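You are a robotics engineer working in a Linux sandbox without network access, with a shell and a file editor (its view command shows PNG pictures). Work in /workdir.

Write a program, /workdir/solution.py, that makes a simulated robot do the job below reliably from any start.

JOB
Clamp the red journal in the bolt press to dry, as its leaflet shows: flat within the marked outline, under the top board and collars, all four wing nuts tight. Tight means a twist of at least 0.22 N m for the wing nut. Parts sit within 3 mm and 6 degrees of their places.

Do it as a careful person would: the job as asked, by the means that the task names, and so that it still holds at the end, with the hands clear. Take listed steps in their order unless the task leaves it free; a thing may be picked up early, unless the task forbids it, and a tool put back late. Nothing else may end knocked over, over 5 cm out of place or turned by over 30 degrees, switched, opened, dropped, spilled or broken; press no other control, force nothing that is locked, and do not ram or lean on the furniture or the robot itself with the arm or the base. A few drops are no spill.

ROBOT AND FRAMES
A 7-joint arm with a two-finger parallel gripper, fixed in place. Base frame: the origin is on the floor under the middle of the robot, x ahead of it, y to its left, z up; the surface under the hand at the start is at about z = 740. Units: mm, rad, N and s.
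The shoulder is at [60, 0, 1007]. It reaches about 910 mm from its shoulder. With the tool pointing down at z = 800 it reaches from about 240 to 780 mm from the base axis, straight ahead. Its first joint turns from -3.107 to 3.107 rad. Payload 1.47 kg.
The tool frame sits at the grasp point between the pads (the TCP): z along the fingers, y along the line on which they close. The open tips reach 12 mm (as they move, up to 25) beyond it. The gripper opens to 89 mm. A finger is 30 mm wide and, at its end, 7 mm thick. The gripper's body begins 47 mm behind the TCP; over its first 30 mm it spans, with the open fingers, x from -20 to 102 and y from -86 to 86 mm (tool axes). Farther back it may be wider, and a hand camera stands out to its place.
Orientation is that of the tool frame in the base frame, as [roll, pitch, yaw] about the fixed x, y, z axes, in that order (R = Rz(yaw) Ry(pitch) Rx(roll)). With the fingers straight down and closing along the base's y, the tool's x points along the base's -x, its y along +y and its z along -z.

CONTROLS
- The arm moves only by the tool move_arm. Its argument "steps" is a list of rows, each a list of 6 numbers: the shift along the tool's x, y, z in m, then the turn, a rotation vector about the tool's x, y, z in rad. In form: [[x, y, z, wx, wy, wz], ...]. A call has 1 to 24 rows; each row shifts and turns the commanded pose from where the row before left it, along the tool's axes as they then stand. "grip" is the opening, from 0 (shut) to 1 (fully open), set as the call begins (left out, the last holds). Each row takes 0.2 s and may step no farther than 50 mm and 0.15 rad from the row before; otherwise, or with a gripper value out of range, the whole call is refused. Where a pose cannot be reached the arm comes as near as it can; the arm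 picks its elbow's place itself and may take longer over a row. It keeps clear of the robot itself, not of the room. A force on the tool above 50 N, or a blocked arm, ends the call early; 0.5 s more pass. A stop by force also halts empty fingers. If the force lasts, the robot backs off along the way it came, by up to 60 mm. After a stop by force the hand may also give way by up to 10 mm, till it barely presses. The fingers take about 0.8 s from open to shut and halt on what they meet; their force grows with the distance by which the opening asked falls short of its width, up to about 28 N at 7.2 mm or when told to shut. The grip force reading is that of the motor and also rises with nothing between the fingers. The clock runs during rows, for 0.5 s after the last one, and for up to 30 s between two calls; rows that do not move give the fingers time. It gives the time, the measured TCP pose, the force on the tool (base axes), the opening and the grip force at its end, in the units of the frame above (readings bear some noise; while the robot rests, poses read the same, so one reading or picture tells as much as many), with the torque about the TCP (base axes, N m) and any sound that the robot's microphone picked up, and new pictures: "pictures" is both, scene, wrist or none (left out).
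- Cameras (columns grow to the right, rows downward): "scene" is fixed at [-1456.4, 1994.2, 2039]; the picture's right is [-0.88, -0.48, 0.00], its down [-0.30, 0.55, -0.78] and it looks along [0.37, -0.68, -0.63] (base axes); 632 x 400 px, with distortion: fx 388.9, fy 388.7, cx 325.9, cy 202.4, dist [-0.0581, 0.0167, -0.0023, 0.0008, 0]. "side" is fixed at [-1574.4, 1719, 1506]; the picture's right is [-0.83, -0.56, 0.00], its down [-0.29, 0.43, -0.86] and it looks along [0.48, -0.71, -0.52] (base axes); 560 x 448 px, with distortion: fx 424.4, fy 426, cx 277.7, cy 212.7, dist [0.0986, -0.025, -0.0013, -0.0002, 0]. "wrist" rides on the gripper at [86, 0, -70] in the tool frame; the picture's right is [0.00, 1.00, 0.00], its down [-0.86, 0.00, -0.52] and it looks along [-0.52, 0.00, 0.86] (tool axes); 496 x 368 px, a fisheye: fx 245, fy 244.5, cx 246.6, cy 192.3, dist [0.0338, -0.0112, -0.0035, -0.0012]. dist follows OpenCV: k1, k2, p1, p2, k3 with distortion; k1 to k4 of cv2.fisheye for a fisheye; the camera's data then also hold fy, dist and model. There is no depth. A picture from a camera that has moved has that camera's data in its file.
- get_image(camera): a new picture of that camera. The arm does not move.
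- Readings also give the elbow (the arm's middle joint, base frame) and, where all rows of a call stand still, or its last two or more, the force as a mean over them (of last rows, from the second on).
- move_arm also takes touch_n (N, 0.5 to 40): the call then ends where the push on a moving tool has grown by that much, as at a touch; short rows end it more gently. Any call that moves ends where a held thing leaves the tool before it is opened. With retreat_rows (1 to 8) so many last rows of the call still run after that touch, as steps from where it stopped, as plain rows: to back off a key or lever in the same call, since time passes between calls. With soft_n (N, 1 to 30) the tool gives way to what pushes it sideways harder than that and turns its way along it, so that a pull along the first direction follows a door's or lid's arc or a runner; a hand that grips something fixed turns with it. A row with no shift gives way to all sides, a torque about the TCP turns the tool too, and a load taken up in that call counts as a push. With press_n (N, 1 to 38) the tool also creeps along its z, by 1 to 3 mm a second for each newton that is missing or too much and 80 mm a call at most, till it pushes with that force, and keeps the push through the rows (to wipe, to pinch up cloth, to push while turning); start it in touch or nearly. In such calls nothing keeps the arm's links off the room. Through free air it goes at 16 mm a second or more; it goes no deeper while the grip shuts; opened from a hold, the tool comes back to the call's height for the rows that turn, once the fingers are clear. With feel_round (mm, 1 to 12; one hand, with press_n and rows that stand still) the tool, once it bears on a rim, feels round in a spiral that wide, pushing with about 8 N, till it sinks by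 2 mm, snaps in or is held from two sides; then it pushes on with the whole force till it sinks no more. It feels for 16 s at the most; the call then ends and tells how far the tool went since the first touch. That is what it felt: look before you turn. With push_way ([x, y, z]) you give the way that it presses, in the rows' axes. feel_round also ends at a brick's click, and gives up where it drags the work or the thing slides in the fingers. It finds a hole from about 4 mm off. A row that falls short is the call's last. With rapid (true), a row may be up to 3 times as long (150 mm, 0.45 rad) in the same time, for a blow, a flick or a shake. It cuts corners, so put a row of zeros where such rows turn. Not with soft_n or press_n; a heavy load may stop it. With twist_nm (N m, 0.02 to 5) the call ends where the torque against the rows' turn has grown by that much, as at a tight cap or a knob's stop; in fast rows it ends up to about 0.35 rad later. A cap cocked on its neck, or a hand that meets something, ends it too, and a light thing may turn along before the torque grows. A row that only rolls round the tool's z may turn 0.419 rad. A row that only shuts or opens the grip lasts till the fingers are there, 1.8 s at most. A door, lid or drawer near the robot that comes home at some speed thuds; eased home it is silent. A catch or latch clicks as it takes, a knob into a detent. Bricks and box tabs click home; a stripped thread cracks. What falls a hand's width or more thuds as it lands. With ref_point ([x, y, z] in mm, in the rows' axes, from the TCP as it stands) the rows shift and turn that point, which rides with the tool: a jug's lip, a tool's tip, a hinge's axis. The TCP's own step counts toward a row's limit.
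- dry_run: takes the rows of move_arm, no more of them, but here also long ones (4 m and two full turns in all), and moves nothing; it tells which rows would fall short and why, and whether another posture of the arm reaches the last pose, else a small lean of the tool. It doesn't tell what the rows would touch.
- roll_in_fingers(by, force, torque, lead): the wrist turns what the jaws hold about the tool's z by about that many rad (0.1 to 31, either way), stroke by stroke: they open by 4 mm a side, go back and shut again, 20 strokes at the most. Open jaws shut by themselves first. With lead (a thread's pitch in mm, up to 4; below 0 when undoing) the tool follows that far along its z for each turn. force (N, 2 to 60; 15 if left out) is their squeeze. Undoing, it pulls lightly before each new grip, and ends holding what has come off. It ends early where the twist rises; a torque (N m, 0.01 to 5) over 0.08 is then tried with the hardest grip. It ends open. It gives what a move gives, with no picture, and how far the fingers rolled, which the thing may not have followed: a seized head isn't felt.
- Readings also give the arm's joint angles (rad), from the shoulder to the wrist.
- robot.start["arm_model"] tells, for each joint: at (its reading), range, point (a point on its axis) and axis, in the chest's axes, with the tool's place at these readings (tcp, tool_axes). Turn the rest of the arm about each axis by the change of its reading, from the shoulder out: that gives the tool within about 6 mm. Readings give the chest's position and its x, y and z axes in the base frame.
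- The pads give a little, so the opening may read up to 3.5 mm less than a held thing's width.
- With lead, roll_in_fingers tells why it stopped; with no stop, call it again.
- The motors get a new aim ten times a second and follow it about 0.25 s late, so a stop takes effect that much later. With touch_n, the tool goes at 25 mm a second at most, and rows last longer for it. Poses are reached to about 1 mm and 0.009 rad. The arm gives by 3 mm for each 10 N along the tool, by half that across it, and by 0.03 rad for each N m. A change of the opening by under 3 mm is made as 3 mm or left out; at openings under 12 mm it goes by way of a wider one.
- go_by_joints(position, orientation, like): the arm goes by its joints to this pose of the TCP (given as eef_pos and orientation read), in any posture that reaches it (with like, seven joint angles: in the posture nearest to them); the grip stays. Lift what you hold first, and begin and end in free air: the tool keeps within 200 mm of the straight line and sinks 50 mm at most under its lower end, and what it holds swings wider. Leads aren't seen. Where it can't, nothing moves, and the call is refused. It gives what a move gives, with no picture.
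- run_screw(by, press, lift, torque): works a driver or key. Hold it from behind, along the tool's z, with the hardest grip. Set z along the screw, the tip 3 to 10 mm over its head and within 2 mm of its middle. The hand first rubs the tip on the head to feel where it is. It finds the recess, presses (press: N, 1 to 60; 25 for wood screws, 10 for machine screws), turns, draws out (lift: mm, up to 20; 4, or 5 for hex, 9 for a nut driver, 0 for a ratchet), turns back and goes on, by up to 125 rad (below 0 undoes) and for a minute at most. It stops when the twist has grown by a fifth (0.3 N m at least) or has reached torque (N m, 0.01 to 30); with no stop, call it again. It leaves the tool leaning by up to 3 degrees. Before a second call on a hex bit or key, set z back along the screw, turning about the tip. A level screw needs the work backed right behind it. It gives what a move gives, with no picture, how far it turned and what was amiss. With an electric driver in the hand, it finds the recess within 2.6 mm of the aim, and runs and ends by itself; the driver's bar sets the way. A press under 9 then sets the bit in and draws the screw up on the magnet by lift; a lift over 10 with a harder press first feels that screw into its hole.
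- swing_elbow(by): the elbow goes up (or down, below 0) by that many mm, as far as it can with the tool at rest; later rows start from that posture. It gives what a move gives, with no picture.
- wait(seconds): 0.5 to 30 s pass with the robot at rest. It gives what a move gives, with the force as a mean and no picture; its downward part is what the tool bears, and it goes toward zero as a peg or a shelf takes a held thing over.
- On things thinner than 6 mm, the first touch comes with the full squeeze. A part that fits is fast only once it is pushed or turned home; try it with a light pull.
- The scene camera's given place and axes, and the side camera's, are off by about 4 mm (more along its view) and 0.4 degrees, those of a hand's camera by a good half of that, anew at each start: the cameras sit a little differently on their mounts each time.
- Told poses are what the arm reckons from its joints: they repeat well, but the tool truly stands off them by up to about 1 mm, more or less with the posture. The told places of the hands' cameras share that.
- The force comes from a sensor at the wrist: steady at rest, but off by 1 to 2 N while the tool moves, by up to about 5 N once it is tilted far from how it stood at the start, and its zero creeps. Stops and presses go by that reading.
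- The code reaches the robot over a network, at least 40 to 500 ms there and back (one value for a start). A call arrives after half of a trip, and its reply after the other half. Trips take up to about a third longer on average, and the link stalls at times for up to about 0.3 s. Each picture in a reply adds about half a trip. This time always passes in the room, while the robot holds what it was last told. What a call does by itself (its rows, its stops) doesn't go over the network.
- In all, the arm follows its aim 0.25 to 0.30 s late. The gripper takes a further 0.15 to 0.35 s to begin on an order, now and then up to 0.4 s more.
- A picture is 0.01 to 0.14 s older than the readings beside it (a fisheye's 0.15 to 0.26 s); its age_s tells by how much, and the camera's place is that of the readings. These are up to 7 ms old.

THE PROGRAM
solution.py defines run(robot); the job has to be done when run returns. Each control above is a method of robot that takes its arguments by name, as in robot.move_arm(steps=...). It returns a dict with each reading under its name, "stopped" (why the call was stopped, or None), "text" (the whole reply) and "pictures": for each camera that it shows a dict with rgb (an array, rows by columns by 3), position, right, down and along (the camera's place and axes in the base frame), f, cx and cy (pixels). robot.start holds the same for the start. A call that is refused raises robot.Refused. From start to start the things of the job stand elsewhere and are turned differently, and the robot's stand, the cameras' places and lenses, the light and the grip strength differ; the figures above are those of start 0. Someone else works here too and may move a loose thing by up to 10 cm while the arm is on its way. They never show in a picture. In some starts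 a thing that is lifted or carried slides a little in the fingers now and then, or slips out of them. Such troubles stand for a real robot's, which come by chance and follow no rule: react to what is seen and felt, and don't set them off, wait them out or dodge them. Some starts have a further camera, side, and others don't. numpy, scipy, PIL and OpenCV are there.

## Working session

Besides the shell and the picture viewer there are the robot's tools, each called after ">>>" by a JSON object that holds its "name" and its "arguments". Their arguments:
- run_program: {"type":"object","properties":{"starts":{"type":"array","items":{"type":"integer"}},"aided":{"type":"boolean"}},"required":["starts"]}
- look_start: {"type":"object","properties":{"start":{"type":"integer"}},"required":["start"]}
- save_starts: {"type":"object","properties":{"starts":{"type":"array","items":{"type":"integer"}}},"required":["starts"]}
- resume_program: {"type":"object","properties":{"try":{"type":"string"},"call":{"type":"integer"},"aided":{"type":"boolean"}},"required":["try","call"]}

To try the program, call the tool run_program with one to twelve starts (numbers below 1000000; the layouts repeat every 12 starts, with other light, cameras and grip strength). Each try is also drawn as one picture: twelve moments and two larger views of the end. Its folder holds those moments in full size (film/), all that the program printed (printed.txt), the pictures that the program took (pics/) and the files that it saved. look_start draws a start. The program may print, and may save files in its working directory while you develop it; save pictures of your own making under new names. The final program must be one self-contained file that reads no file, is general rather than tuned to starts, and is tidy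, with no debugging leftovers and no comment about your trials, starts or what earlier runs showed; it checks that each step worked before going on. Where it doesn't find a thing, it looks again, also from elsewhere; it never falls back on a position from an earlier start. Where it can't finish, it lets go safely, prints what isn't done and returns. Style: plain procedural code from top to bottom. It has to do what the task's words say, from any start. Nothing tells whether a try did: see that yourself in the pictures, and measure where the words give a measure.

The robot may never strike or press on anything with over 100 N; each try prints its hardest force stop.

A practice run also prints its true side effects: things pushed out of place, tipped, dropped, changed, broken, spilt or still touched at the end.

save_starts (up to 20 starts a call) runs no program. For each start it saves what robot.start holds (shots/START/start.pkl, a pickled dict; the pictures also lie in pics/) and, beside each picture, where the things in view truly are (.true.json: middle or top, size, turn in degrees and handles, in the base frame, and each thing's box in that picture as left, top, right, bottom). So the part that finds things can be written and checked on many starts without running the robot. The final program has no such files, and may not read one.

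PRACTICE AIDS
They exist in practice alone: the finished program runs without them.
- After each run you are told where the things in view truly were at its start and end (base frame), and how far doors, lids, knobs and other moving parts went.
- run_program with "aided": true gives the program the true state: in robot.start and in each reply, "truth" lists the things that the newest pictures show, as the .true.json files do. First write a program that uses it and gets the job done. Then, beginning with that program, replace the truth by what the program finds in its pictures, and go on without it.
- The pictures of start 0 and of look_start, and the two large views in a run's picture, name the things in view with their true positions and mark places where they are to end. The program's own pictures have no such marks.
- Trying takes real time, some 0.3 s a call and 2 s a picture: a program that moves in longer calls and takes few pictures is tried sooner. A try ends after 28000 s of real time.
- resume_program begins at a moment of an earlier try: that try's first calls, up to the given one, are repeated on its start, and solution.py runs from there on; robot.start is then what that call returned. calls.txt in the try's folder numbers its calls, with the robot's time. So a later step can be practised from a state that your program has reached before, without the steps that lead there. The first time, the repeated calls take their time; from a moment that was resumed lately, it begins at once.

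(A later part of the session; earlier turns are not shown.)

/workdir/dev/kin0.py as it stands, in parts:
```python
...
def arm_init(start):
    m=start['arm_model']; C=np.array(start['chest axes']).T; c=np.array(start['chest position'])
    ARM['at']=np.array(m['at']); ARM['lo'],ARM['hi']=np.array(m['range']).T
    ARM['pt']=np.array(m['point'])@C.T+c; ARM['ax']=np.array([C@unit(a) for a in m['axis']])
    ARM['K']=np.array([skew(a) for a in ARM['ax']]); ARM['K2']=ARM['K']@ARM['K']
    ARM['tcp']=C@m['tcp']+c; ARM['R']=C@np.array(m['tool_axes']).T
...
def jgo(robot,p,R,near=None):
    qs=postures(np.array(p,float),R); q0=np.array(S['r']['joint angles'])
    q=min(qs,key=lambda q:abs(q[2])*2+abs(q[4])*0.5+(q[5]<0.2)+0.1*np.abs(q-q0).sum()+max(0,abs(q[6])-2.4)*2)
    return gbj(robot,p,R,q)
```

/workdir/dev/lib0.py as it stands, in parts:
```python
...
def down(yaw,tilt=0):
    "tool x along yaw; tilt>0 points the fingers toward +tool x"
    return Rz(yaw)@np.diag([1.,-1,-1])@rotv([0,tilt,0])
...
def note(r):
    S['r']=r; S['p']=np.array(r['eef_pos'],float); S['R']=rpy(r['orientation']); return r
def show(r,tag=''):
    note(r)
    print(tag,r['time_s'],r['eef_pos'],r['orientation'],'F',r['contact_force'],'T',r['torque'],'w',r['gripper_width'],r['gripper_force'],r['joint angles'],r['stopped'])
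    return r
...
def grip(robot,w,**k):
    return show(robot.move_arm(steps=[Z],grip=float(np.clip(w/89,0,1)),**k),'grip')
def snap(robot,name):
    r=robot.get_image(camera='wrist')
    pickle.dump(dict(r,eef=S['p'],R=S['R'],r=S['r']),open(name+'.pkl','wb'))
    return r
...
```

View /workdir/dev/v.png

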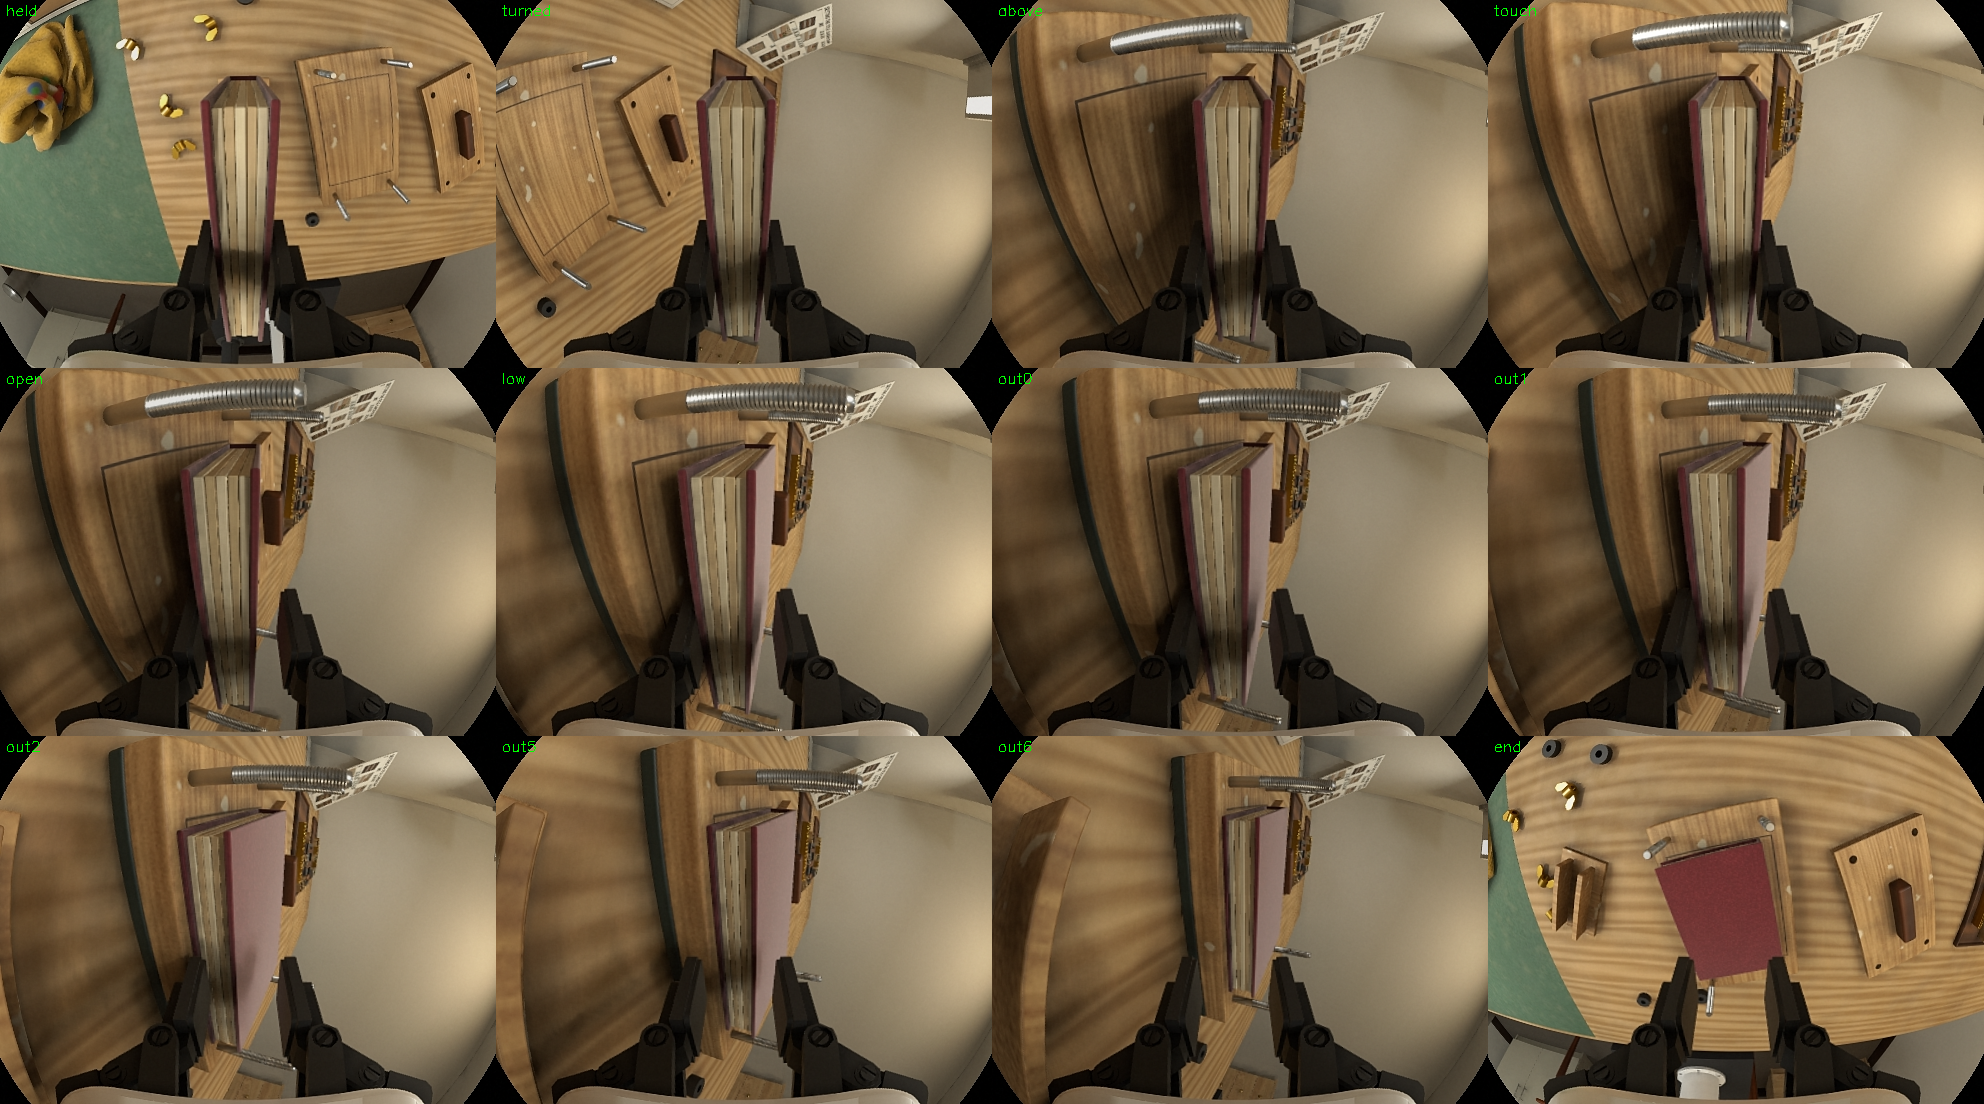

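```bash
cd /workdir; cat dev/lib0.py dev/kin0.py > solution.py; cat >> solution.py <<'E'
def camat(robot,name,cam,yaw,tilt):
    R=down(yaw,tilt); p=np.array(cam,float)-R@[86,0,-70.]
    try: jgo(robot,p,R)
    except Exception as e: print('fail',name,e); return {'truth':[]}
    show(robot.wait(seconds=0.5))
    return snap(robot,name)
def run(robot):
    r=note(robot.start); arm_init(r)
    T={}
    def add(r):
        for t in r['truth']:
            if 'centre' in t: T[(t['name'],tuple(t['centre']))]=t
    add(r)
    grip(robot,0)
    for i,y in enumerate((-300,-30,240)): add(camat(robot,f'sur{i}',[560,y,1130],0,0.5))
    add(camat(robot,f'sur3',[720,100,1080],0,0.6))
    get=lambda n:[t for t in T.values() if t['name']==n]
    P=get('bolt press')[0]['centre']
    for i,y in enumerate((-2.3,-0.8,0.8,2.3)):
        add(camat(robot,f'press{i}',[P[0]+100*np.cos(y),P[1]+100*np.sin(y),1000],y,0))
    grip(robot,50)
    J=get('red journal')[0]; y=np.radians(J['yaw'])+np.pi; c=J['centre']
    add(camat(robot,'book',[c[0]+86*np.cos(y),c[1]+86*np.sin(y),1000],y,0))
    B=get('top board')[0]; y=(np.radians(B['yaw'])+np.pi/2)%np.pi-np.pi/2; c=B['centre']
    add(camat(robot,'board',[c[0]+86*np.cos(y),c[1]+86*np.sin(y),970],y,0))
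    for i,t in enumerate(get('wing nut')+get('black collar')[:2]):
        c=np.array(t['centre'][:2]); a=np.arctan2(c[1],c[0]); r=np.hypot(*c)
        if r<650: camat(robot,f'part{i}',[c[0]+86*np.cos(a),c[1]+86*np.sin(a),960],a,0)
        else: camat(robot,f'part{i}',[c[0]-80*np.cos(a),c[1]-80*np.sin(a),1010],a,0.7)
    pickle.dump(list(T.values()),open('truth.pk','wb'))
E
```

```text
(no output)
```

>>> {"name": "run_program", "arguments": {"starts": [0,1,2,3,4,5,6,7,8,9,10,11], "aided": true}}

```text
start 0: the program ran to its end; ended at 65 s after 50 calls; force stops 0; side effects: none; picture: runs/007_start0/film.png
truly, at the start (base frame, mm): bolt press middle [549.0, -85.0, 790.0], turned 12.0 degrees; red journal middle [565.0, 76.0, 801.0], turned 176.0 degrees; top board middle [549.0, -314.0, 762.0], turned -152.0 degrees; black collar middle [380.0, -33.0, 746.0], turned -26.0 degrees; black collar middle [738.0, 62.0, 746.0], turned 89.0 degrees; black collar middle [365.0, 69.0, 746.0], turned 100.0 degrees; black collar middle [767.0, 137.0, 746.0], turned 74.0 degrees; wing nut middle [531.0, 172.0, 748.0], turned -68.0 degrees; wing nut middle [594.0, 180.0, 748.0], turned 38.0 degrees; wing nut middle [691.0, 226.0, 748.0], turned -135.0 degrees; book rest middle [565.0, 76.0, 760.0], turned -94.0 degrees
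truly, at the end (base frame, mm): bolt press middle [549.0, -85.0, 790.0], turned 12.0 degrees; red journal middle [565.0, 76.0, 801.0], turned 176.0 degrees; top board middle [549.0, -314.0, 762.0], turned -152.0 degrees; black collar middle [738.0, 62.0, 746.0], turned 89.0 degrees; black collar middle [767.0, 137.0, 746.0], turned 74.0 degrees; wing nut middle [594.0, 180.0, 748.0], turned 38.0 degrees; wing nut middle [700.0, 114.0, 748.0], turned -154.0 degrees; wing nut middle [691.0, 226.0, 748.0], turned -135.0 degrees; book rest middle [565.0, 76.0, 760.0], turned -94.0 degrees; press leaflet middle [882.0, -106.0, 873.0], turned -90.0 degrees; yellow painting t-shirt middle [666.0, 390.0, 775.0], its own corners (two of the hem, then the upper outer ends) [[746.0, 386.0, 742.0], [671.0, 367.0, 741.0], [649.0, 489.0, 741.0], [727.0, 317.0, 743.0]], the middle of its top edge [574.0, 443.0, 742.0], 17% lying open
.002, -0.07] F [0.0, -0.2, -0.2] T [0.03, 0.0, 0.0] w 50.0 0.2 [0.122, 0.168, 0.03, 1.943, -0.003, 1.031, 0.222] None
 39.8 [564.2, 75.8, 930.3] [-3.14, 0.002, -0.068] F [0.0, -0.2, -0.3] T [0.02, 0.0, 0.0] w 50.0 0.0 [0.12, 0.168, 0.03, 1.944, -0.003, 1.031, 0.22] None
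gbj 42.5 [549.4, -314.2, 899.7] [3.14, 0.0, 0.489] F [0.0, 0.0, 0.0] T [0.01, 0.0, 0.01] w 50.0 0.1 [-0.562, 0.431, -0.009, 1.663, 0.003, 1.045, -1.061] None
 43.6 [549.3, -314.0, 899.9] [3.14, 0.002, 0.489] F [-0.1, -0.1, 0.0] T [0.01, -0.01, 0.01] w 50.0 0.0 [-0.56, 0.431, -0.01, 1.665, 0.002, 1.044, -1.059] None
gbj 46.8 [530.8, 170.9, 889.6] [3.14, 0.0, 0.309] F [-0.2, -0.2, -0.1] T [0.03, -0.03, 0.0] w 50.0 0.1 [0.333, 0.19, 0.017, 2.039, -0.007, 0.913, 0.044] None
 48.0 [530.8, 170.9, 889.7] [3.14, 0.0, 0.311] F [-0.2, -0.2, -0.2] T [0.03, -0.02, 0.0] w 50.0 0.1 [0.333, 0.19, 0.017, 2.039, -0.007, 0.913, 0.044] None
gbj 50.3 [593.4, 180.5, 889.6] [3.14, 0.002, 0.299] F [-0.2, -0.1, 0.0] T [0.01, -0.03, 0.0] w 50.0 0.1 [0.318, 0.384, 0.01, 1.766, -0.007, 0.993, 0.033] None
 51.5 [593.6, 180.2, 889.7] [3.14, 0.002, 0.299] F [-0.2, -0.1, 0.1] T [0.02, -0.03, 0.01] w 50.0 0.0 [0.318, 0.384, 0.01, 1.766, -0.007, 0.993, 0.033] None
gbj 54.0 [594.8, 195.1, 901.1] [-3.14, -0.701, 0.314] F [-0.1, -0.3, -0.3] T [0.05, -0.03, 0.04] w 50.0 0.1 [0.525, 0.173, -0.195, 2.396, -0.127, -0.129, 0.162] None
 55.1 [595.0, 194.8, 901.0] [-3.14, -0.7, 0.314] F [-0.4, -0.4, -0.2] T [0.06, -0.04, 0.04] w 50.0 0.1 [0.524, 0.175, -0.195, 2.396, -0.127, -0.127, 0.161] None
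gbj 56.8 [600.2, 98.0, 901.0] [3.14, -0.7, 0.162] F [-0.2, -0.4, -0.2] T [0.06, -0.04, 0.04] w 50.0 0.0 [0.354, 0.119, -0.197, 2.471, -0.129, -0.147, 0.14] None
 57.9 [600.2, 97.9, 900.9] [3.14, -0.7, 0.162] F [-0.4, -0.4, -0.2] T [0.05, -0.06, 0.03] w 50.0 0.1 [0.354, 0.119, -0.199, 2.471, -0.129, -0.147, 0.14] None
gbj 60.3 [379.4, -33.4, 890.0] [-3.141, -0.002, -0.089] F [0.4, -0.4, 0.1] T [0.06, 0.06, -0.01] w 50.0 0.0 [-0.105, -0.407, 0.0, 2.674, 0.0, 0.873, -0.014] None
 61.4 [379.5, -33.3, 889.9] [3.141, 0.002, -0.089] F [0.1, -0.1, -0.1] T [0.01, 0.02, 0.0] w 50.0 0.0 [-0.103, -0.403, 0.0, 2.67, 0.0, 0.876, -0.014] None
gbj 63.8 [636.7, 53.6, 900.8] [3.138, -0.7, 0.087] F [-0.2, -0.9, -0.2] T [0.09, -0.04, 0.1] w 50.0 0.0 [0.15, 0.197, -0.061, 2.361, -0.021, -0.117, 0.031] None
 64.9 [637.1, 53.5, 900.8] [3.138, -0.702, 0.087] F [-0.5, -0.5, 0.1] T [0.06, -0.03, 0.05] w 50.0 0.1 [0.145, 0.199, -0.056, 2.36, -0.021, -0.119, 0.03] None

start 1: the program ran to its end; ended at 60 s after 50 calls; force stops 0; side effects: none; picture: runs/007_start1/film.png
truly, at the start (base frame, mm): bolt press middle [597.0, -28.0, 790.0], turned -89.0 degrees; red journal middle [620.0, 154.0, 801.0], turned -177.0 degrees; top board middle [526.0, -283.0, 762.0], turned 174.0 degrees; black collar middle [781.0, 238.0, 746.0], turned -29.0 degrees; black collar middle [710.0, 88.0, 746.0], turned 89.0 degrees; black collar middle [483.0, -92.0, 746.0], turned 126.0 degrees; black collar middle [730.0, -58.0, 746.0], turned 78.0 degrees; wing nut middle [405.0, 156.0, 748.0], turned 140.0 degrees; wing nut middle [382.0, 71.0, 748.0], turned -99.0 degrees; wing nut middle [790.0, 111.0, 748.0], turned 156.0 degrees; wing nut middle [495.0, 79.0, 748.0], turned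 95.0 degrees; letter e type middle [555.0, -480.0, 756.0], turned -86.0 degrees; letter y type middle [555.0, -534.0, 756.0], turned -90.0 degrees; brass rule middle [645.0, -430.0, 756.0], turned 0.0 degrees; letter a type middle [623.0, -480.0, 756.0], turned -88.0 degrees; letter d type middle [555.0, -588.0, 756.0], turned -90.0 degrees
truly, at the end (base frame, mm): bolt press middle [597.0, -28.0, 790.0], turned -89.0 degrees; red journal middle [620.0, 154.0, 801.0], turned -177.0 degrees; top board middle [526.0, -283.0, 762.0], turned 174.0 degrees; black collar middle [781.0, 238.0, 746.0], turned -29.0 degrees; black collar middle [710.0, 88.0, 746.0], turned 89.0 degrees; black collar middle [483.0, -92.0, 746.0], turned 126.0 degrees; black collar middle [730.0, -58.0, 746.0], turned 78.0 degrees; wing nut middle [405.0, 156.0, 748.0], turned 140.0 degrees; wing nut middle [382.0, 71.0, 748.0], turned -99.0 degrees; wing nut middle [790.0, 111.0, 748.0], turned 156.0 degrees; wing nut middle [495.0, 79.0, 748.0], turned 95.0 degrees; book rest middle [620.0, 154.0, 760.0], turned -87.0 degrees; press leaflet middle [931.0, -10.0, 873.0], turned -90.0 degrees; yellow painting t-shirt middle [716.0, 490.0, 775.0], its own corners (two of the hem, then the upper outer ends) [[797.0, 485.0, 742.0], [721.0, 467.0, 741.0], [700.0, 588.0, 741.0], [777.0, 417.0, 743.0]], the middle of its top edge [624.0, 543.0, 742.0], 17% lying open
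0, 0.052] F [-0.1, -0.1, 0.0] T [0.03, -0.01, 0.0] w 50.1 0.0 [0.307, 0.4, -0.047, 1.621, 0.017, 1.121, 0.204] None
 38.3 [619.6, 153.8, 930.1] [3.14, 0.0, 0.054] F [-0.1, -0.2, 0.0] T [0.04, -0.02, 0.0] w 50.1 0.0 [0.307, 0.4, -0.047, 1.621, 0.017, 1.121, 0.202] None
gbj 40.2 [525.8, -283.0, 899.7] [-3.136, 0.002, -0.101] F [-0.1, 0.1, -0.1] T [-0.02, -0.03, 0.01] w 50.1 0.1 [-0.529, 0.316, -0.021, 1.833, 0.012, 0.997, -0.452] None
 41.2 [526.1, -283.3, 900.2] [-3.142, 0.0, -0.103] F [0.3, 0.2, 0.4] T [-0.02, 0.06, 0.0] w 50.1 0.0 [-0.525, 0.314, -0.023, 1.836, 0.009, 0.991, -0.449] None
gbj 44.1 [405.1, 155.9, 889.9] [3.14, -0.001, 0.367] F [0.1, 0.0, 0.0] T [0.0, 0.0, 0.0] w 50.1 0.0 [0.405, -0.197, 0.019, 2.489, 0.003, 0.846, 0.054] None
 45.1 [405.1, 155.9, 889.9] [3.14, -0.001, 0.367] F [0.0, 0.0, 0.1] T [0.0, 0.0, 0.0] w 50.1 0.0 [0.405, -0.197, 0.019, 2.489, 0.003, 0.846, 0.054] None
gbj 46.4 [382.8, 70.0, 890.3] [3.141, -0.002, 0.189] F [-0.3, 0.2, 0.3] T [-0.03, -0.03, -0.01] w 50.1 0.1 [0.211, -0.374, 0.002, 2.646, 0.002, 0.866, 0.023] None
 47.4 [382.9, 70.1, 890.3] [3.141, -0.003, 0.18] F [0.0, 0.5, 0.0] T [-0.07, 0.01, -0.01] w 50.1 0.0 [0.209, -0.374, 0.003, 2.646, 0.002, 0.866, 0.031] None
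gbj 50.2 [690.2, 97.1, 901.1] [3.141, -0.703, 0.138] F [1.1, 0.9, 1.0] T [-0.12, 0.26, -0.06] w 50.1 0.0 [0.182, 0.349, -0.035, 2.135, -0.044, -0.045, 0.059] None
 51.3 [690.3, 97.1, 901.2] [3.141, -0.703, 0.138] F [1.0, 0.9, 1.1] T [-0.14, 0.25, -0.07] w 50.1 0.0 [0.182, 0.349, -0.035, 2.135, -0.044, -0.045, 0.059] None
gbj 53.5 [494.5, 79.6, 890.4] [3.14, -0.005, 0.154] F [-0.3, 0.0, 0.3] T [-0.01, -0.03, -0.01] w 50.1 0.1 [0.171, 0.003, 0.012, 2.272, -0.003, 0.86, 0.03] None
 54.5 [494.8, 79.6, 890.1] [3.14, -0.003, 0.154] F [0.0, -0.1, 0.3] T [0.03, 0.01, 0.0] w 50.1 0.0 [0.169, 0.005, 0.012, 2.271, -0.002, 0.862, 0.03] None
gbj 56.5 [684.3, 208.1, 901.2] [3.138, -0.7, 0.293] F [0.6, 0.4, 1.4] T [-0.1, 0.22, -0.03] w 50.1 0.0 [0.356, 0.403, -0.051, 2.046, -0.127, -0.007, 0.154] None
 57.6 [684.2, 208.7, 901.0] [3.138, -0.7, 0.295] F [1.4, 0.7, 1.3] T [-0.12, 0.31, -0.01] w 50.1 0.1 [0.354, 0.403, -0.049, 2.047, -0.127, -0.009, 0.152] None
gbj 59.2 [609.6, 75.0, 901.1] [-3.14, -0.703, 0.126] F [1.0, 0.1, 1.0] T [-0.06, 0.23, -0.01] w 50.1 0.0 [0.183, 0.133, -0.07, 2.452, -0.124, -0.147, 0.119] None
 60.3 [610.1, 75.4, 900.6] [-3.138, -0.701, 0.12] F [1.4, 0.7, 1.3] T [-0.1, 0.31, -0.03] w 50.1 0.1 [0.225, 0.136, -0.11, 2.45, -0.115, -0.148, 0.12] None

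start 2: the program ran to its end; ended at 67 s after 47 calls; force stops 0; side effects: none; picture: runs/007_start2/film.png
truly, at the start (base frame, mm): bolt press middle [531.0, -202.0, 790.0], turned 16.0 degrees; red journal middle [547.0, 2.0, 801.0], turned -177.0 degrees; top board middle [633.0, -430.0, 762.0], turned 170.0 degrees; black collar middle [700.0, 98.0, 746.0], turned 106.0 degrees; black collar middle [780.0, -119.0, 746.0], turned -74.0 degrees; black collar middle [760.0, 34.0, 746.0], turned 161.0 degrees; wing nut middle [354.0, 43.0, 748.0], turned -156.0 degrees; wing nut middle [612.0, 141.0, 751.0], turned 38.0 degrees; wing nut middle [855.0, 63.0, 748.0], turned -2.0 degrees; wing nut middle [671.0, 11.0, 748.0], turned 90.0 degrees; book rest middle [547.0, 2.0, 760.0], turned -87.0 degrees
truly, at the end (base frame, mm): bolt press middle [531.0, -202.0, 790.0], turned 16.0 degrees; red journal middle [547.0, 2.0, 801.0], turned -177.0 degrees; top board middle [633.0, -430.0, 762.0], turned 170.0 degrees; black collar middle [700.0, 98.0, 746.0], turned 106.0 degrees; black collar middle [780.0, -119.0, 746.0], turned -74.0 degrees; black collar middle [723.0, -166.0, 746.0], turned 90.0 degrees; black collar middle [760.0, 34.0, 746.0], turned 161.0 degrees; wing nut middle [612.0, 141.0, 751.0], turned 38.0 degrees; wing nut middle [855.0, 63.0, 748.0], turned -2.0 degrees; wing nut middle [671.0, 11.0, 748.0], turned 90.0 degrees; book rest middle [547.0, 2.0, 760.0], turned -87.0 degrees; press leaflet middle [927.0, -194.0, 873.0], turned -88.0 degrees
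6 [-0.503, 0.134, 0.112, 1.988, -0.014, 1.019, -2.688] None
grip 38.5 [521.2, -191.9, 930.1] [3.138, -0.002, 2.302] F [0.1, 0.0, -0.1] T [0.01, 0.02, 0.0] w 50.2 0.1 [-0.503, 0.134, 0.112, 1.988, -0.014, 1.019, -2.688] None
gbj 42.6 [547.3, 2.1, 929.7] [3.138, 0.002, 0.056] F [-0.1, -0.2, -0.1] T [0.03, -0.01, 0.0] w 50.2 0.1 [-0.012, 0.096, 0.017, 2.037, -0.005, 1.011, -0.047] None
 43.9 [547.3, 1.8, 929.6] [3.138, 0.002, 0.056] F [0.0, -0.1, -0.1] T [0.02, 0.0, 0.0] w 50.2 0.1 [-0.012, 0.096, 0.017, 2.037, -0.005, 1.011, -0.049] None
fail board min() iterable argument is empty
gbj 46.4 [353.7, 43.1, 889.9] [3.142, 0.0, 0.117] F [0.1, -0.3, 0.1] T [0.06, 0.03, 0.01] w 50.2 0.1 [0.124, -0.504, 0.023, 2.745, 0.014, 0.899, 0.017] None
 47.8 [353.9, 43.1, 890.0] [-3.14, 0.002, 0.116] F [0.1, -0.2, 0.0] T [0.04, 0.03, 0.01] w 50.2 0.0 [0.122, -0.501, 0.023, 2.744, 0.016, 0.901, 0.017] None
gbj 50.6 [612.6, 141.6, 889.6] [3.14, 0.0, 0.225] F [-0.1, -0.2, 0.2] T [0.02, -0.01, 0.01] w 50.2 0.0 [0.257, 0.407, -0.007, 1.733, 0.002, 1.004, 0.024] None
 51.9 [612.3, 141.2, 889.9] [3.14, 0.0, 0.225] F [-0.1, -0.3, 0.0] T [0.03, 0.0, 0.0] w 50.2 0.1 [0.257, 0.405, -0.007, 1.735, 0.002, 1.002, 0.024] None
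gbj 54.6 [754.3, 55.6, 900.8] [-3.14, -0.696, 0.074] F [-0.1, -0.2, 0.1] T [0.0, 0.01, 0.02] w 50.2 0.0 [0.173, 0.511, -0.08, 1.873, 0.194, 0.065, -0.147] None
 55.9 [754.3, 55.4, 900.9] [-3.141, -0.696, 0.074] F [0.0, 0.0, 0.0] T [-0.02, 0.0, 0.0] w 50.2 0.1 [0.171, 0.511, -0.08, 1.873, 0.194, 0.063, -0.147] None
gbj 58.4 [569.4, 9.1, 900.8] [3.138, -0.702, 0.018] F [-0.1, 0.2, -0.2] T [-0.03, -0.02, -0.02] w 50.2 0.1 [-0.009, 0.01, 0.059, 2.613, 0.143, -0.185, -0.115] None
 59.7 [569.9, 9.1, 901.2] [3.138, -0.7, 0.017] F [-0.1, 0.1, 0.0] T [-0.03, 0.0, -0.01] w 50.2 0.0 [-0.009, 0.01, 0.059, 2.609, 0.141, -0.18, -0.113] None
gbj 61.8 [600.5, 84.1, 900.5] [-3.14, -0.702, 0.134] F [-0.1, -0.1, -0.3] T [0.0, -0.03, 0.01] w 50.2 0.0 [0.281, 0.115, -0.077, 2.475, 0.237, -0.154, -0.176] None
 63.1 [600.3, 84.1, 900.7] [-3.14, -0.702, 0.134] F [-0.1, -0.1, -0.2] T [0.01, -0.02, 0.02] w 50.2 0.0 [0.276, 0.115, -0.072, 2.477, 0.237, -0.154, -0.176] None
gbj 65.2 [680.7, -104.7, 900.8] [3.14, -0.697, -0.148] F [-0.4, -0.2, -0.2] T [0.0, -0.04, 0.02] w 50.2 0.0 [-0.19, 0.328, 0.033, 2.164, 0.061, -0.047, -0.077] None
 66.5 [680.8, -104.2, 900.9] [3.138, -0.698, -0.147] F [-0.2, 0.2, 0.0] T [-0.03, 0.0, -0.01] w 50.2 0.0 [-0.192, 0.328, 0.035, 2.166, 0.063, -0.049, -0.079] None

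start 3: the program ran to its end; ended at 86 s after 50 calls; force stops 0; side effects: none; picture: runs/007_start3/film.png
truly, at the start (base frame, mm): bolt press middle [539.0, -161.0, 790.0], turned -173.0 degrees; red journal middle [528.0, 35.0, 801.0], turned 157.0 degrees; top board middle [530.0, -391.0, 762.0], turned -146.0 degrees; black collar middle [363.0, -99.0, 746.0], turned -9.0 degrees; black collar middle [377.0, 17.0, 746.0], turned 144.0 degrees; black collar middle [706.0, -52.0, 746.0], turned -149.0 degrees; black collar middle [704.0, -109.0, 746.0], turned -123.0 degrees; wing nut middle [693.0, 8.0, 748.0], turned -21.0 degrees; wing nut middle [635.0, -50.0, 748.0], turned -176.0 degrees; wing nut middle [575.0, 168.0, 748.0], turned -113.0 degrees; wing nut middle [731.0, 123.0, 748.0], turned 144.0 degrees; book rest middle [528.0, 35.0, 760.0], turned -113.0 degrees; press leaflet middle [863.0, -126.0, 873.0], turned -91.0 degrees
truly, at the end (base frame, mm): bolt press middle [539.0, -161.0, 790.0], turned -173.0 degrees; red journal middle [528.0, 35.0, 801.0], turned 157.0 degrees; top board middle [530.0, -391.0, 762.0], turned -146.0 degrees; black collar middle [363.0, -99.0, 746.0], turned -9.0 degrees; black collar middle [377.0, 17.0, 746.0], turned 144.0 degrees; black collar middle [706.0, -52.0, 746.0], turned -149.0 degrees; black collar middle [704.0, -109.0, 746.0], turned -123.0 degrees; wing nut middle [693.0, 8.0, 748.0], turned -21.0 degrees; wing nut middle [635.0, -50.0, 748.0], turned -176.0 degrees; wing nut middle [575.0, 168.0, 748.0], turned -113.0 degrees; wing nut middle [731.0, 123.0, 748.0], turned 144.0 degrees; book rest middle [528.0, 35.0, 760.0], turned -113.0 degrees; yellow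 painting t-shirt middle [666.0, 340.0, 775.0], its own corners (two of the hem, then the upper outer ends) [[746.0, 336.0, 742.0], [671.0, 317.0, 741.0], [649.0, 439.0, 741.0], [727.0, 267.0, 743.0]], the middle of its top edge [574.0, 393.0, 742.0], 17% lying open
, 0.0] w 50.2 0.2 [-0.061, 0.04, 0.138, 2.105, -0.005, 0.997, 0.478] None
 52.2 [528.5, 35.3, 930.1] [-3.14, 0.0, -0.398] F [-0.1, 0.1, -0.2] T [-0.03, -0.04, 0.0] w 50.2 0.0 [-0.061, 0.04, 0.138, 2.105, -0.005, 0.997, 0.476] None
gbj 56.3 [529.9, -391.5, 900.1] [-3.138, 0.0, 0.592] F [0.0, 0.2, -0.3] T [-0.03, -0.02, 0.0] w 50.2 0.0 [-0.702, 0.539, 0.01, 1.496, -0.005, 1.11, -1.283] None
 57.8 [530.5, -390.5, 900.4] [-3.138, 0.0, 0.592] F [0.0, 0.0, -0.2] T [-0.02, 0.0, 0.0] w 50.2 0.0 [-0.702, 0.539, 0.01, 1.497, -0.005, 1.108, -1.281] None
gbj 61.2 [592.3, 6.5, 901.2] [-3.138, -0.698, 0.009] F [-0.9, -0.7, -1.1] T [0.06, -0.21, 0.04] w 50.2 0.2 [0.003, 0.072, 0.014, 2.531, 0.026, -0.161, -0.019] None
 62.6 [592.4, 6.8, 901.2] [-3.138, -0.698, 0.009] F [-0.8, -0.5, -1.2] T [0.05, -0.2, 0.04] w 50.2 0.1 [0.002, 0.072, 0.016, 2.531, 0.024, -0.161, -0.017] None
gbj 65.8 [634.8, -50.3, 889.5] [-3.139, 0.0, -0.079] F [-0.1, 0.1, -0.4] T [-0.02, -0.02, 0.0] w 50.2 0.0 [-0.051, 0.428, -0.044, 1.702, 0.023, 1.012, -0.024] None
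 67.2 [634.9, -50.1, 889.9] [-3.141, -0.002, -0.079] F [-0.1, 0.1, -0.2] T [-0.02, -0.02, -0.01] w 50.2 0.1 [-0.051, 0.428, -0.044, 1.702, 0.023, 1.012, -0.024] None
gbj 69.8 [574.8, 169.0, 889.6] [3.138, -0.002, 0.283] F [-0.2, 0.4, -0.3] T [-0.06, -0.04, -0.01] w 50.2 0.0 [0.309, 0.314, 0.01, 1.868, -0.009, 0.96, 0.042] None
 71.2 [574.9, 168.2, 889.9] [3.14, -0.002, 0.279] F [-0.2, 0.2, -0.3] T [-0.03, -0.04, 0.0] w 50.2 0.0 [0.307, 0.314, 0.01, 1.868, -0.007, 0.96, 0.042] None
gbj 74.4 [631.5, 106.7, 901.2] [-3.14, -0.698, 0.168] F [-0.6, -0.2, -1.0] T [0.05, -0.17, 0.02] w 50.2 0.1 [0.237, 0.202, -0.065, 2.351, -0.072, -0.112, 0.086] None
 75.9 [631.7, 106.7, 901.1] [-3.14, -0.698, 0.168] F [-0.7, -0.3, -0.9] T [0.05, -0.17, 0.02] w 50.2 0.0 [0.237, 0.202, -0.065, 2.351, -0.072, -0.11, 0.086] None
gbj 78.9 [363.0, -98.9, 889.9] [-3.137, -0.005, -0.27] F [-0.3, 0.3, -0.1] T [-0.04, -0.06, 0.0] w 50.2 0.0 [-0.309, -0.419, -0.009, 2.684, 0.002, 0.871, -0.049] None
 80.3 [363.5, -98.8, 889.9] [-3.138, -0.003, -0.27] F [-0.1, 0.2, -0.2] T [-0.03, -0.03, 0.0] w 50.2 0.0 [-0.309, -0.417, -0.007, 2.681, 0.0, 0.874, -0.047] None
gbj 83.4 [376.9, 16.6, 889.9] [-3.142, -0.002, 0.04] F [-0.1, 0.2, -0.3] T [-0.02, -0.02, 0.0] w 50.2 0.1 [0.045, -0.421, 0.007, 2.684, 0.003, 0.876, 0.009] None
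 84.8 [377.0, 16.6, 889.9] [3.14, -0.002, 0.042] F [-0.1, 0.2, -0.4] T [-0.03, -0.03, 0.0] w 50.2 0.0 [0.045, -0.421, 0.007, 2.684, 0.003, 0.876, 0.009] None

start 4: the program ran to its end; ended at 63 s after 50 calls; force stops 0; side effects: none; picture: runs/007_start4/film.png
truly, at the start (base frame, mm): bolt press middle [455.0, -123.0, 790.0], turned -177.0 degrees; red journal middle [575.0, 20.0, 801.0], turned 179.0 degrees; top board middle [546.0, -391.0, 762.0], turned -14.0 degrees; black collar middle [370.0, 31.0, 746.0], turned 20.0 degrees; black collar middle [655.0, -76.0, 746.0], turned 101.0 degrees; black collar middle [313.0, 6.0, 746.0], turned -34.0 degrees; black collar middle [424.0, 12.0, 746.0], turned 19.0 degrees; wing nut middle [628.0, -133.0, 748.0], turned 116.0 degrees; wing nut middle [744.0, 148.0, 748.0], turned -100.0 degrees; wing nut middle [476.0, 140.0, 748.0], turned 147.0 degrees; wing nut middle [653.0, -208.0, 748.0], turned -98.0 degrees
truly, at the end (base frame, mm): bolt press middle [455.0, -123.0, 790.0], turned -177.0 degrees; red journal middle [575.0, 20.0, 801.0], turned 179.0 degrees; top board middle [546.0, -391.0, 762.0], turned -14.0 degrees; black collar middle [370.0, 31.0, 746.0], turned 20.0 degrees; black collar middle [655.0, -76.0, 746.0], turned 101.0 degrees; black collar middle [313.0, 6.0, 746.0], turned -34.0 degrees; black collar middle [424.0, 12.0, 746.0], turned 19.0 degrees; wing nut middle [628.0, -133.0, 748.0], turned 116.0 degrees; wing nut middle [744.0, 148.0, 748.0], turned -100.0 degrees; wing nut middle [476.0, 140.0, 748.0], turned 147.0 degrees; wing nut middle [653.0, -208.0, 748.0], turned -98.0 degrees; book rest middle [575.0, 20.0, 760.0], turned -91.0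 degrees; press leaflet middle [860.0, -230.0, 873.0], turned -86.0 degrees; yellow painting t-shirt middle [666.0, 340.0, 775.0], its own corners (two of the hem, then the upper outer ends) [[747.0, 335.0, 742.0], [671.0, 317.0, 741.0], [650.0, 438.0, 741.0], [727.0, 267.0, 743.0]], the middle of its top edge [574.0, 393.0, 742.0], 17% lying open
T [0.02, -0.01, 0.01] w 50.3 0.1 [0.037, 0.187, 0.002, 1.92, 0.003, 1.037, 0.054] None
 39.1 [575.2, 20.3, 930.3] [-3.138, 0.002, -0.016] F [-0.1, -0.1, 0.0] T [0.01, -0.02, 0.01] w 50.3 0.1 [0.037, 0.185, 0.002, 1.92, 0.003, 1.037, 0.052] None
gbj 41.8 [547.1, -390.1, 900.3] [-3.14, -0.002, -0.241] F [0.1, 0.1, 0.1] T [-0.02, 0.01, 0.01] w 50.3 0.1 [-0.661, 0.583, -0.017, 1.428, 0.012, 1.131, -0.442] None
 42.9 [547.0, -390.2, 900.2] [-3.14, -0.002, -0.241] F [0.0, 0.1, -0.2] T [-0.01, 0.0, 0.01] w 50.3 0.2 [-0.663, 0.583, -0.017, 1.428, 0.014, 1.131, -0.443] None
gbj 44.5 [629.0, -130.4, 890.2] [3.138, -0.001, -0.211] F [0.2, 0.5, 0.1] T [-0.06, 0.03, 0.01] w 50.3 0.0 [-0.222, 0.449, -0.003, 1.669, -0.002, 1.023, -0.012] None
 45.6 [629.0, -131.8, 890.3] [-3.14, -0.002, -0.208] F [0.1, 0.0, 0.1] T [-0.01, 0.02, 0.01] w 50.3 0.1 [-0.227, 0.449, 0.0, 1.667, 0.002, 1.025, -0.021] None
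gbj 48.7 [645.5, 128.7, 900.8] [-3.136, -0.7, 0.194] F [-0.1, -1.0, 0.4] T [0.09, 0.05, 0.1] w 50.3 0.0 [0.246, 0.251, -0.049, 2.283, -0.117, -0.094, 0.127] None
 49.8 [645.6, 128.6, 900.7] [-3.136, -0.7, 0.194] F [0.1, -1.1, 0.4] T [0.11, 0.07, 0.11] w 50.3 0.0 [0.248, 0.251, -0.051, 2.283, -0.117, -0.093, 0.127] None
gbj 52.0 [475.7, 140.3, 889.7] [-3.14, -0.002, 0.286] F [0.2, 0.0, -0.1] T [0.0, 0.03, 0.01] w 50.3 0.1 [0.25, -0.003, 0.075, 2.281, 0.002, 0.862, 0.038] None
 53.1 [476.4, 140.1, 889.7] [-3.14, -0.002, 0.284] F [0.1, -0.1, -0.1] T [0.01, 0.01, 0.01] w 50.3 0.0 [0.25, -0.002, 0.075, 2.279, 0.002, 0.862, 0.037] None
gbj 55.4 [556.7, -177.5, 901.1] [-3.139, -0.703, -0.307] F [0.0, -1.0, 0.4] T [0.13, 0.02, 0.1] w 50.3 0.1 [-0.674, 0.077, 0.188, 2.503, -0.681, -0.169, 0.527] None
 56.5 [556.7, -177.7, 901.2] [-3.141, -0.703, -0.305] F [-0.1, -0.9, 0.2] T [0.13, 0.01, 0.11] w 50.3 0.2 [-0.677, 0.077, 0.192, 2.503, -0.681, -0.168, 0.527] None
gbj 58.7 [370.0, 31.4, 889.9] [3.141, 0.0, 0.085] F [0.5, 0.1, -0.1] T [-0.03, 0.05, 0.02] w 50.3 0.1 [0.084, -0.443, 0.017, 2.702, 0.01, 0.883, 0.009] None
 59.8 [370.5, 31.0, 889.7] [3.141, 0.0, 0.084] F [0.1, 0.0, 0.0] T [-0.01, 0.01, 0.02] w 50.3 0.1 [0.082, -0.442, 0.017, 2.7, 0.01, 0.881, 0.007] None
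gbj 62.1 [555.4, -64.2, 901.7] [3.141, -0.701, -0.114] F [0.0, -0.3, 0.5] T [0.07, 0.04, 0.07] w 50.3 0.2 [-0.168, -0.017, -0.037, 2.637, -0.314, -0.187, 0.241] None
 63.2 [555.4, -64.6, 900.8] [3.141, -0.701, -0.115] F [0.0, -1.1, 0.4] T [0.13, 0.03, 0.13] w 50.3 0.2 [-0.168, -0.016, -0.037, 2.639, -0.309, -0.19, 0.236] None

start 5: the program ran to its end; ended at 77 s after 50 calls; force stops 0; side effects: none; picture: runs/007_start5/film.png
truly, at the start (base frame, mm): bolt press middle [554.0, -126.0, 790.0], turned 100.0 degrees; red journal middle [615.0, 55.0, 801.0], turned -180.0 degrees; top board middle [591.0, -388.0, 762.0], turned 13.0 degrees; black collar middle [723.0, -146.0, 746.0], turned -101.0 degrees; black collar middle [408.0, -29.0, 746.0], turned 166.0 degrees; black collar middle [650.0, 146.0, 746.0], turned -58.0 degrees; black collar middle [724.0, 0.0, 746.0], turned -49.0 degrees; wing nut middle [875.0, 129.0, 748.0], turned -2.0 degrees; wing nut middle [603.0, 129.0, 748.0], turned -78.0 degrees; wing nut middle [515.0, 153.0, 748.0], turned -52.0 degrees; wing nut middle [714.0, 202.0, 748.0], turned 25.0 degrees; book rest middle [615.0, 55.0, 760.0], turned -90.0 degrees
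truly, at the end (base frame, mm): bolt press middle [554.0, -126.0, 790.0], turned 100.0 degrees; red journal middle [615.0, 55.0, 801.0], turned -180.0 degrees; top board middle [591.0, -388.0, 762.0], turned 13.0 degrees; black collar middle [723.0, -146.0, 746.0], turned -101.0 degrees; black collar middle [408.0, -29.0, 746.0], turned 166.0 degrees; black collar middle [724.0, 0.0, 746.0], turned -49.0 degrees; wing nut middle [515.0, 153.0, 748.0], turned -52.0 degrees; book rest middle [615.0, 55.0, 760.0], turned -90.0 degrees
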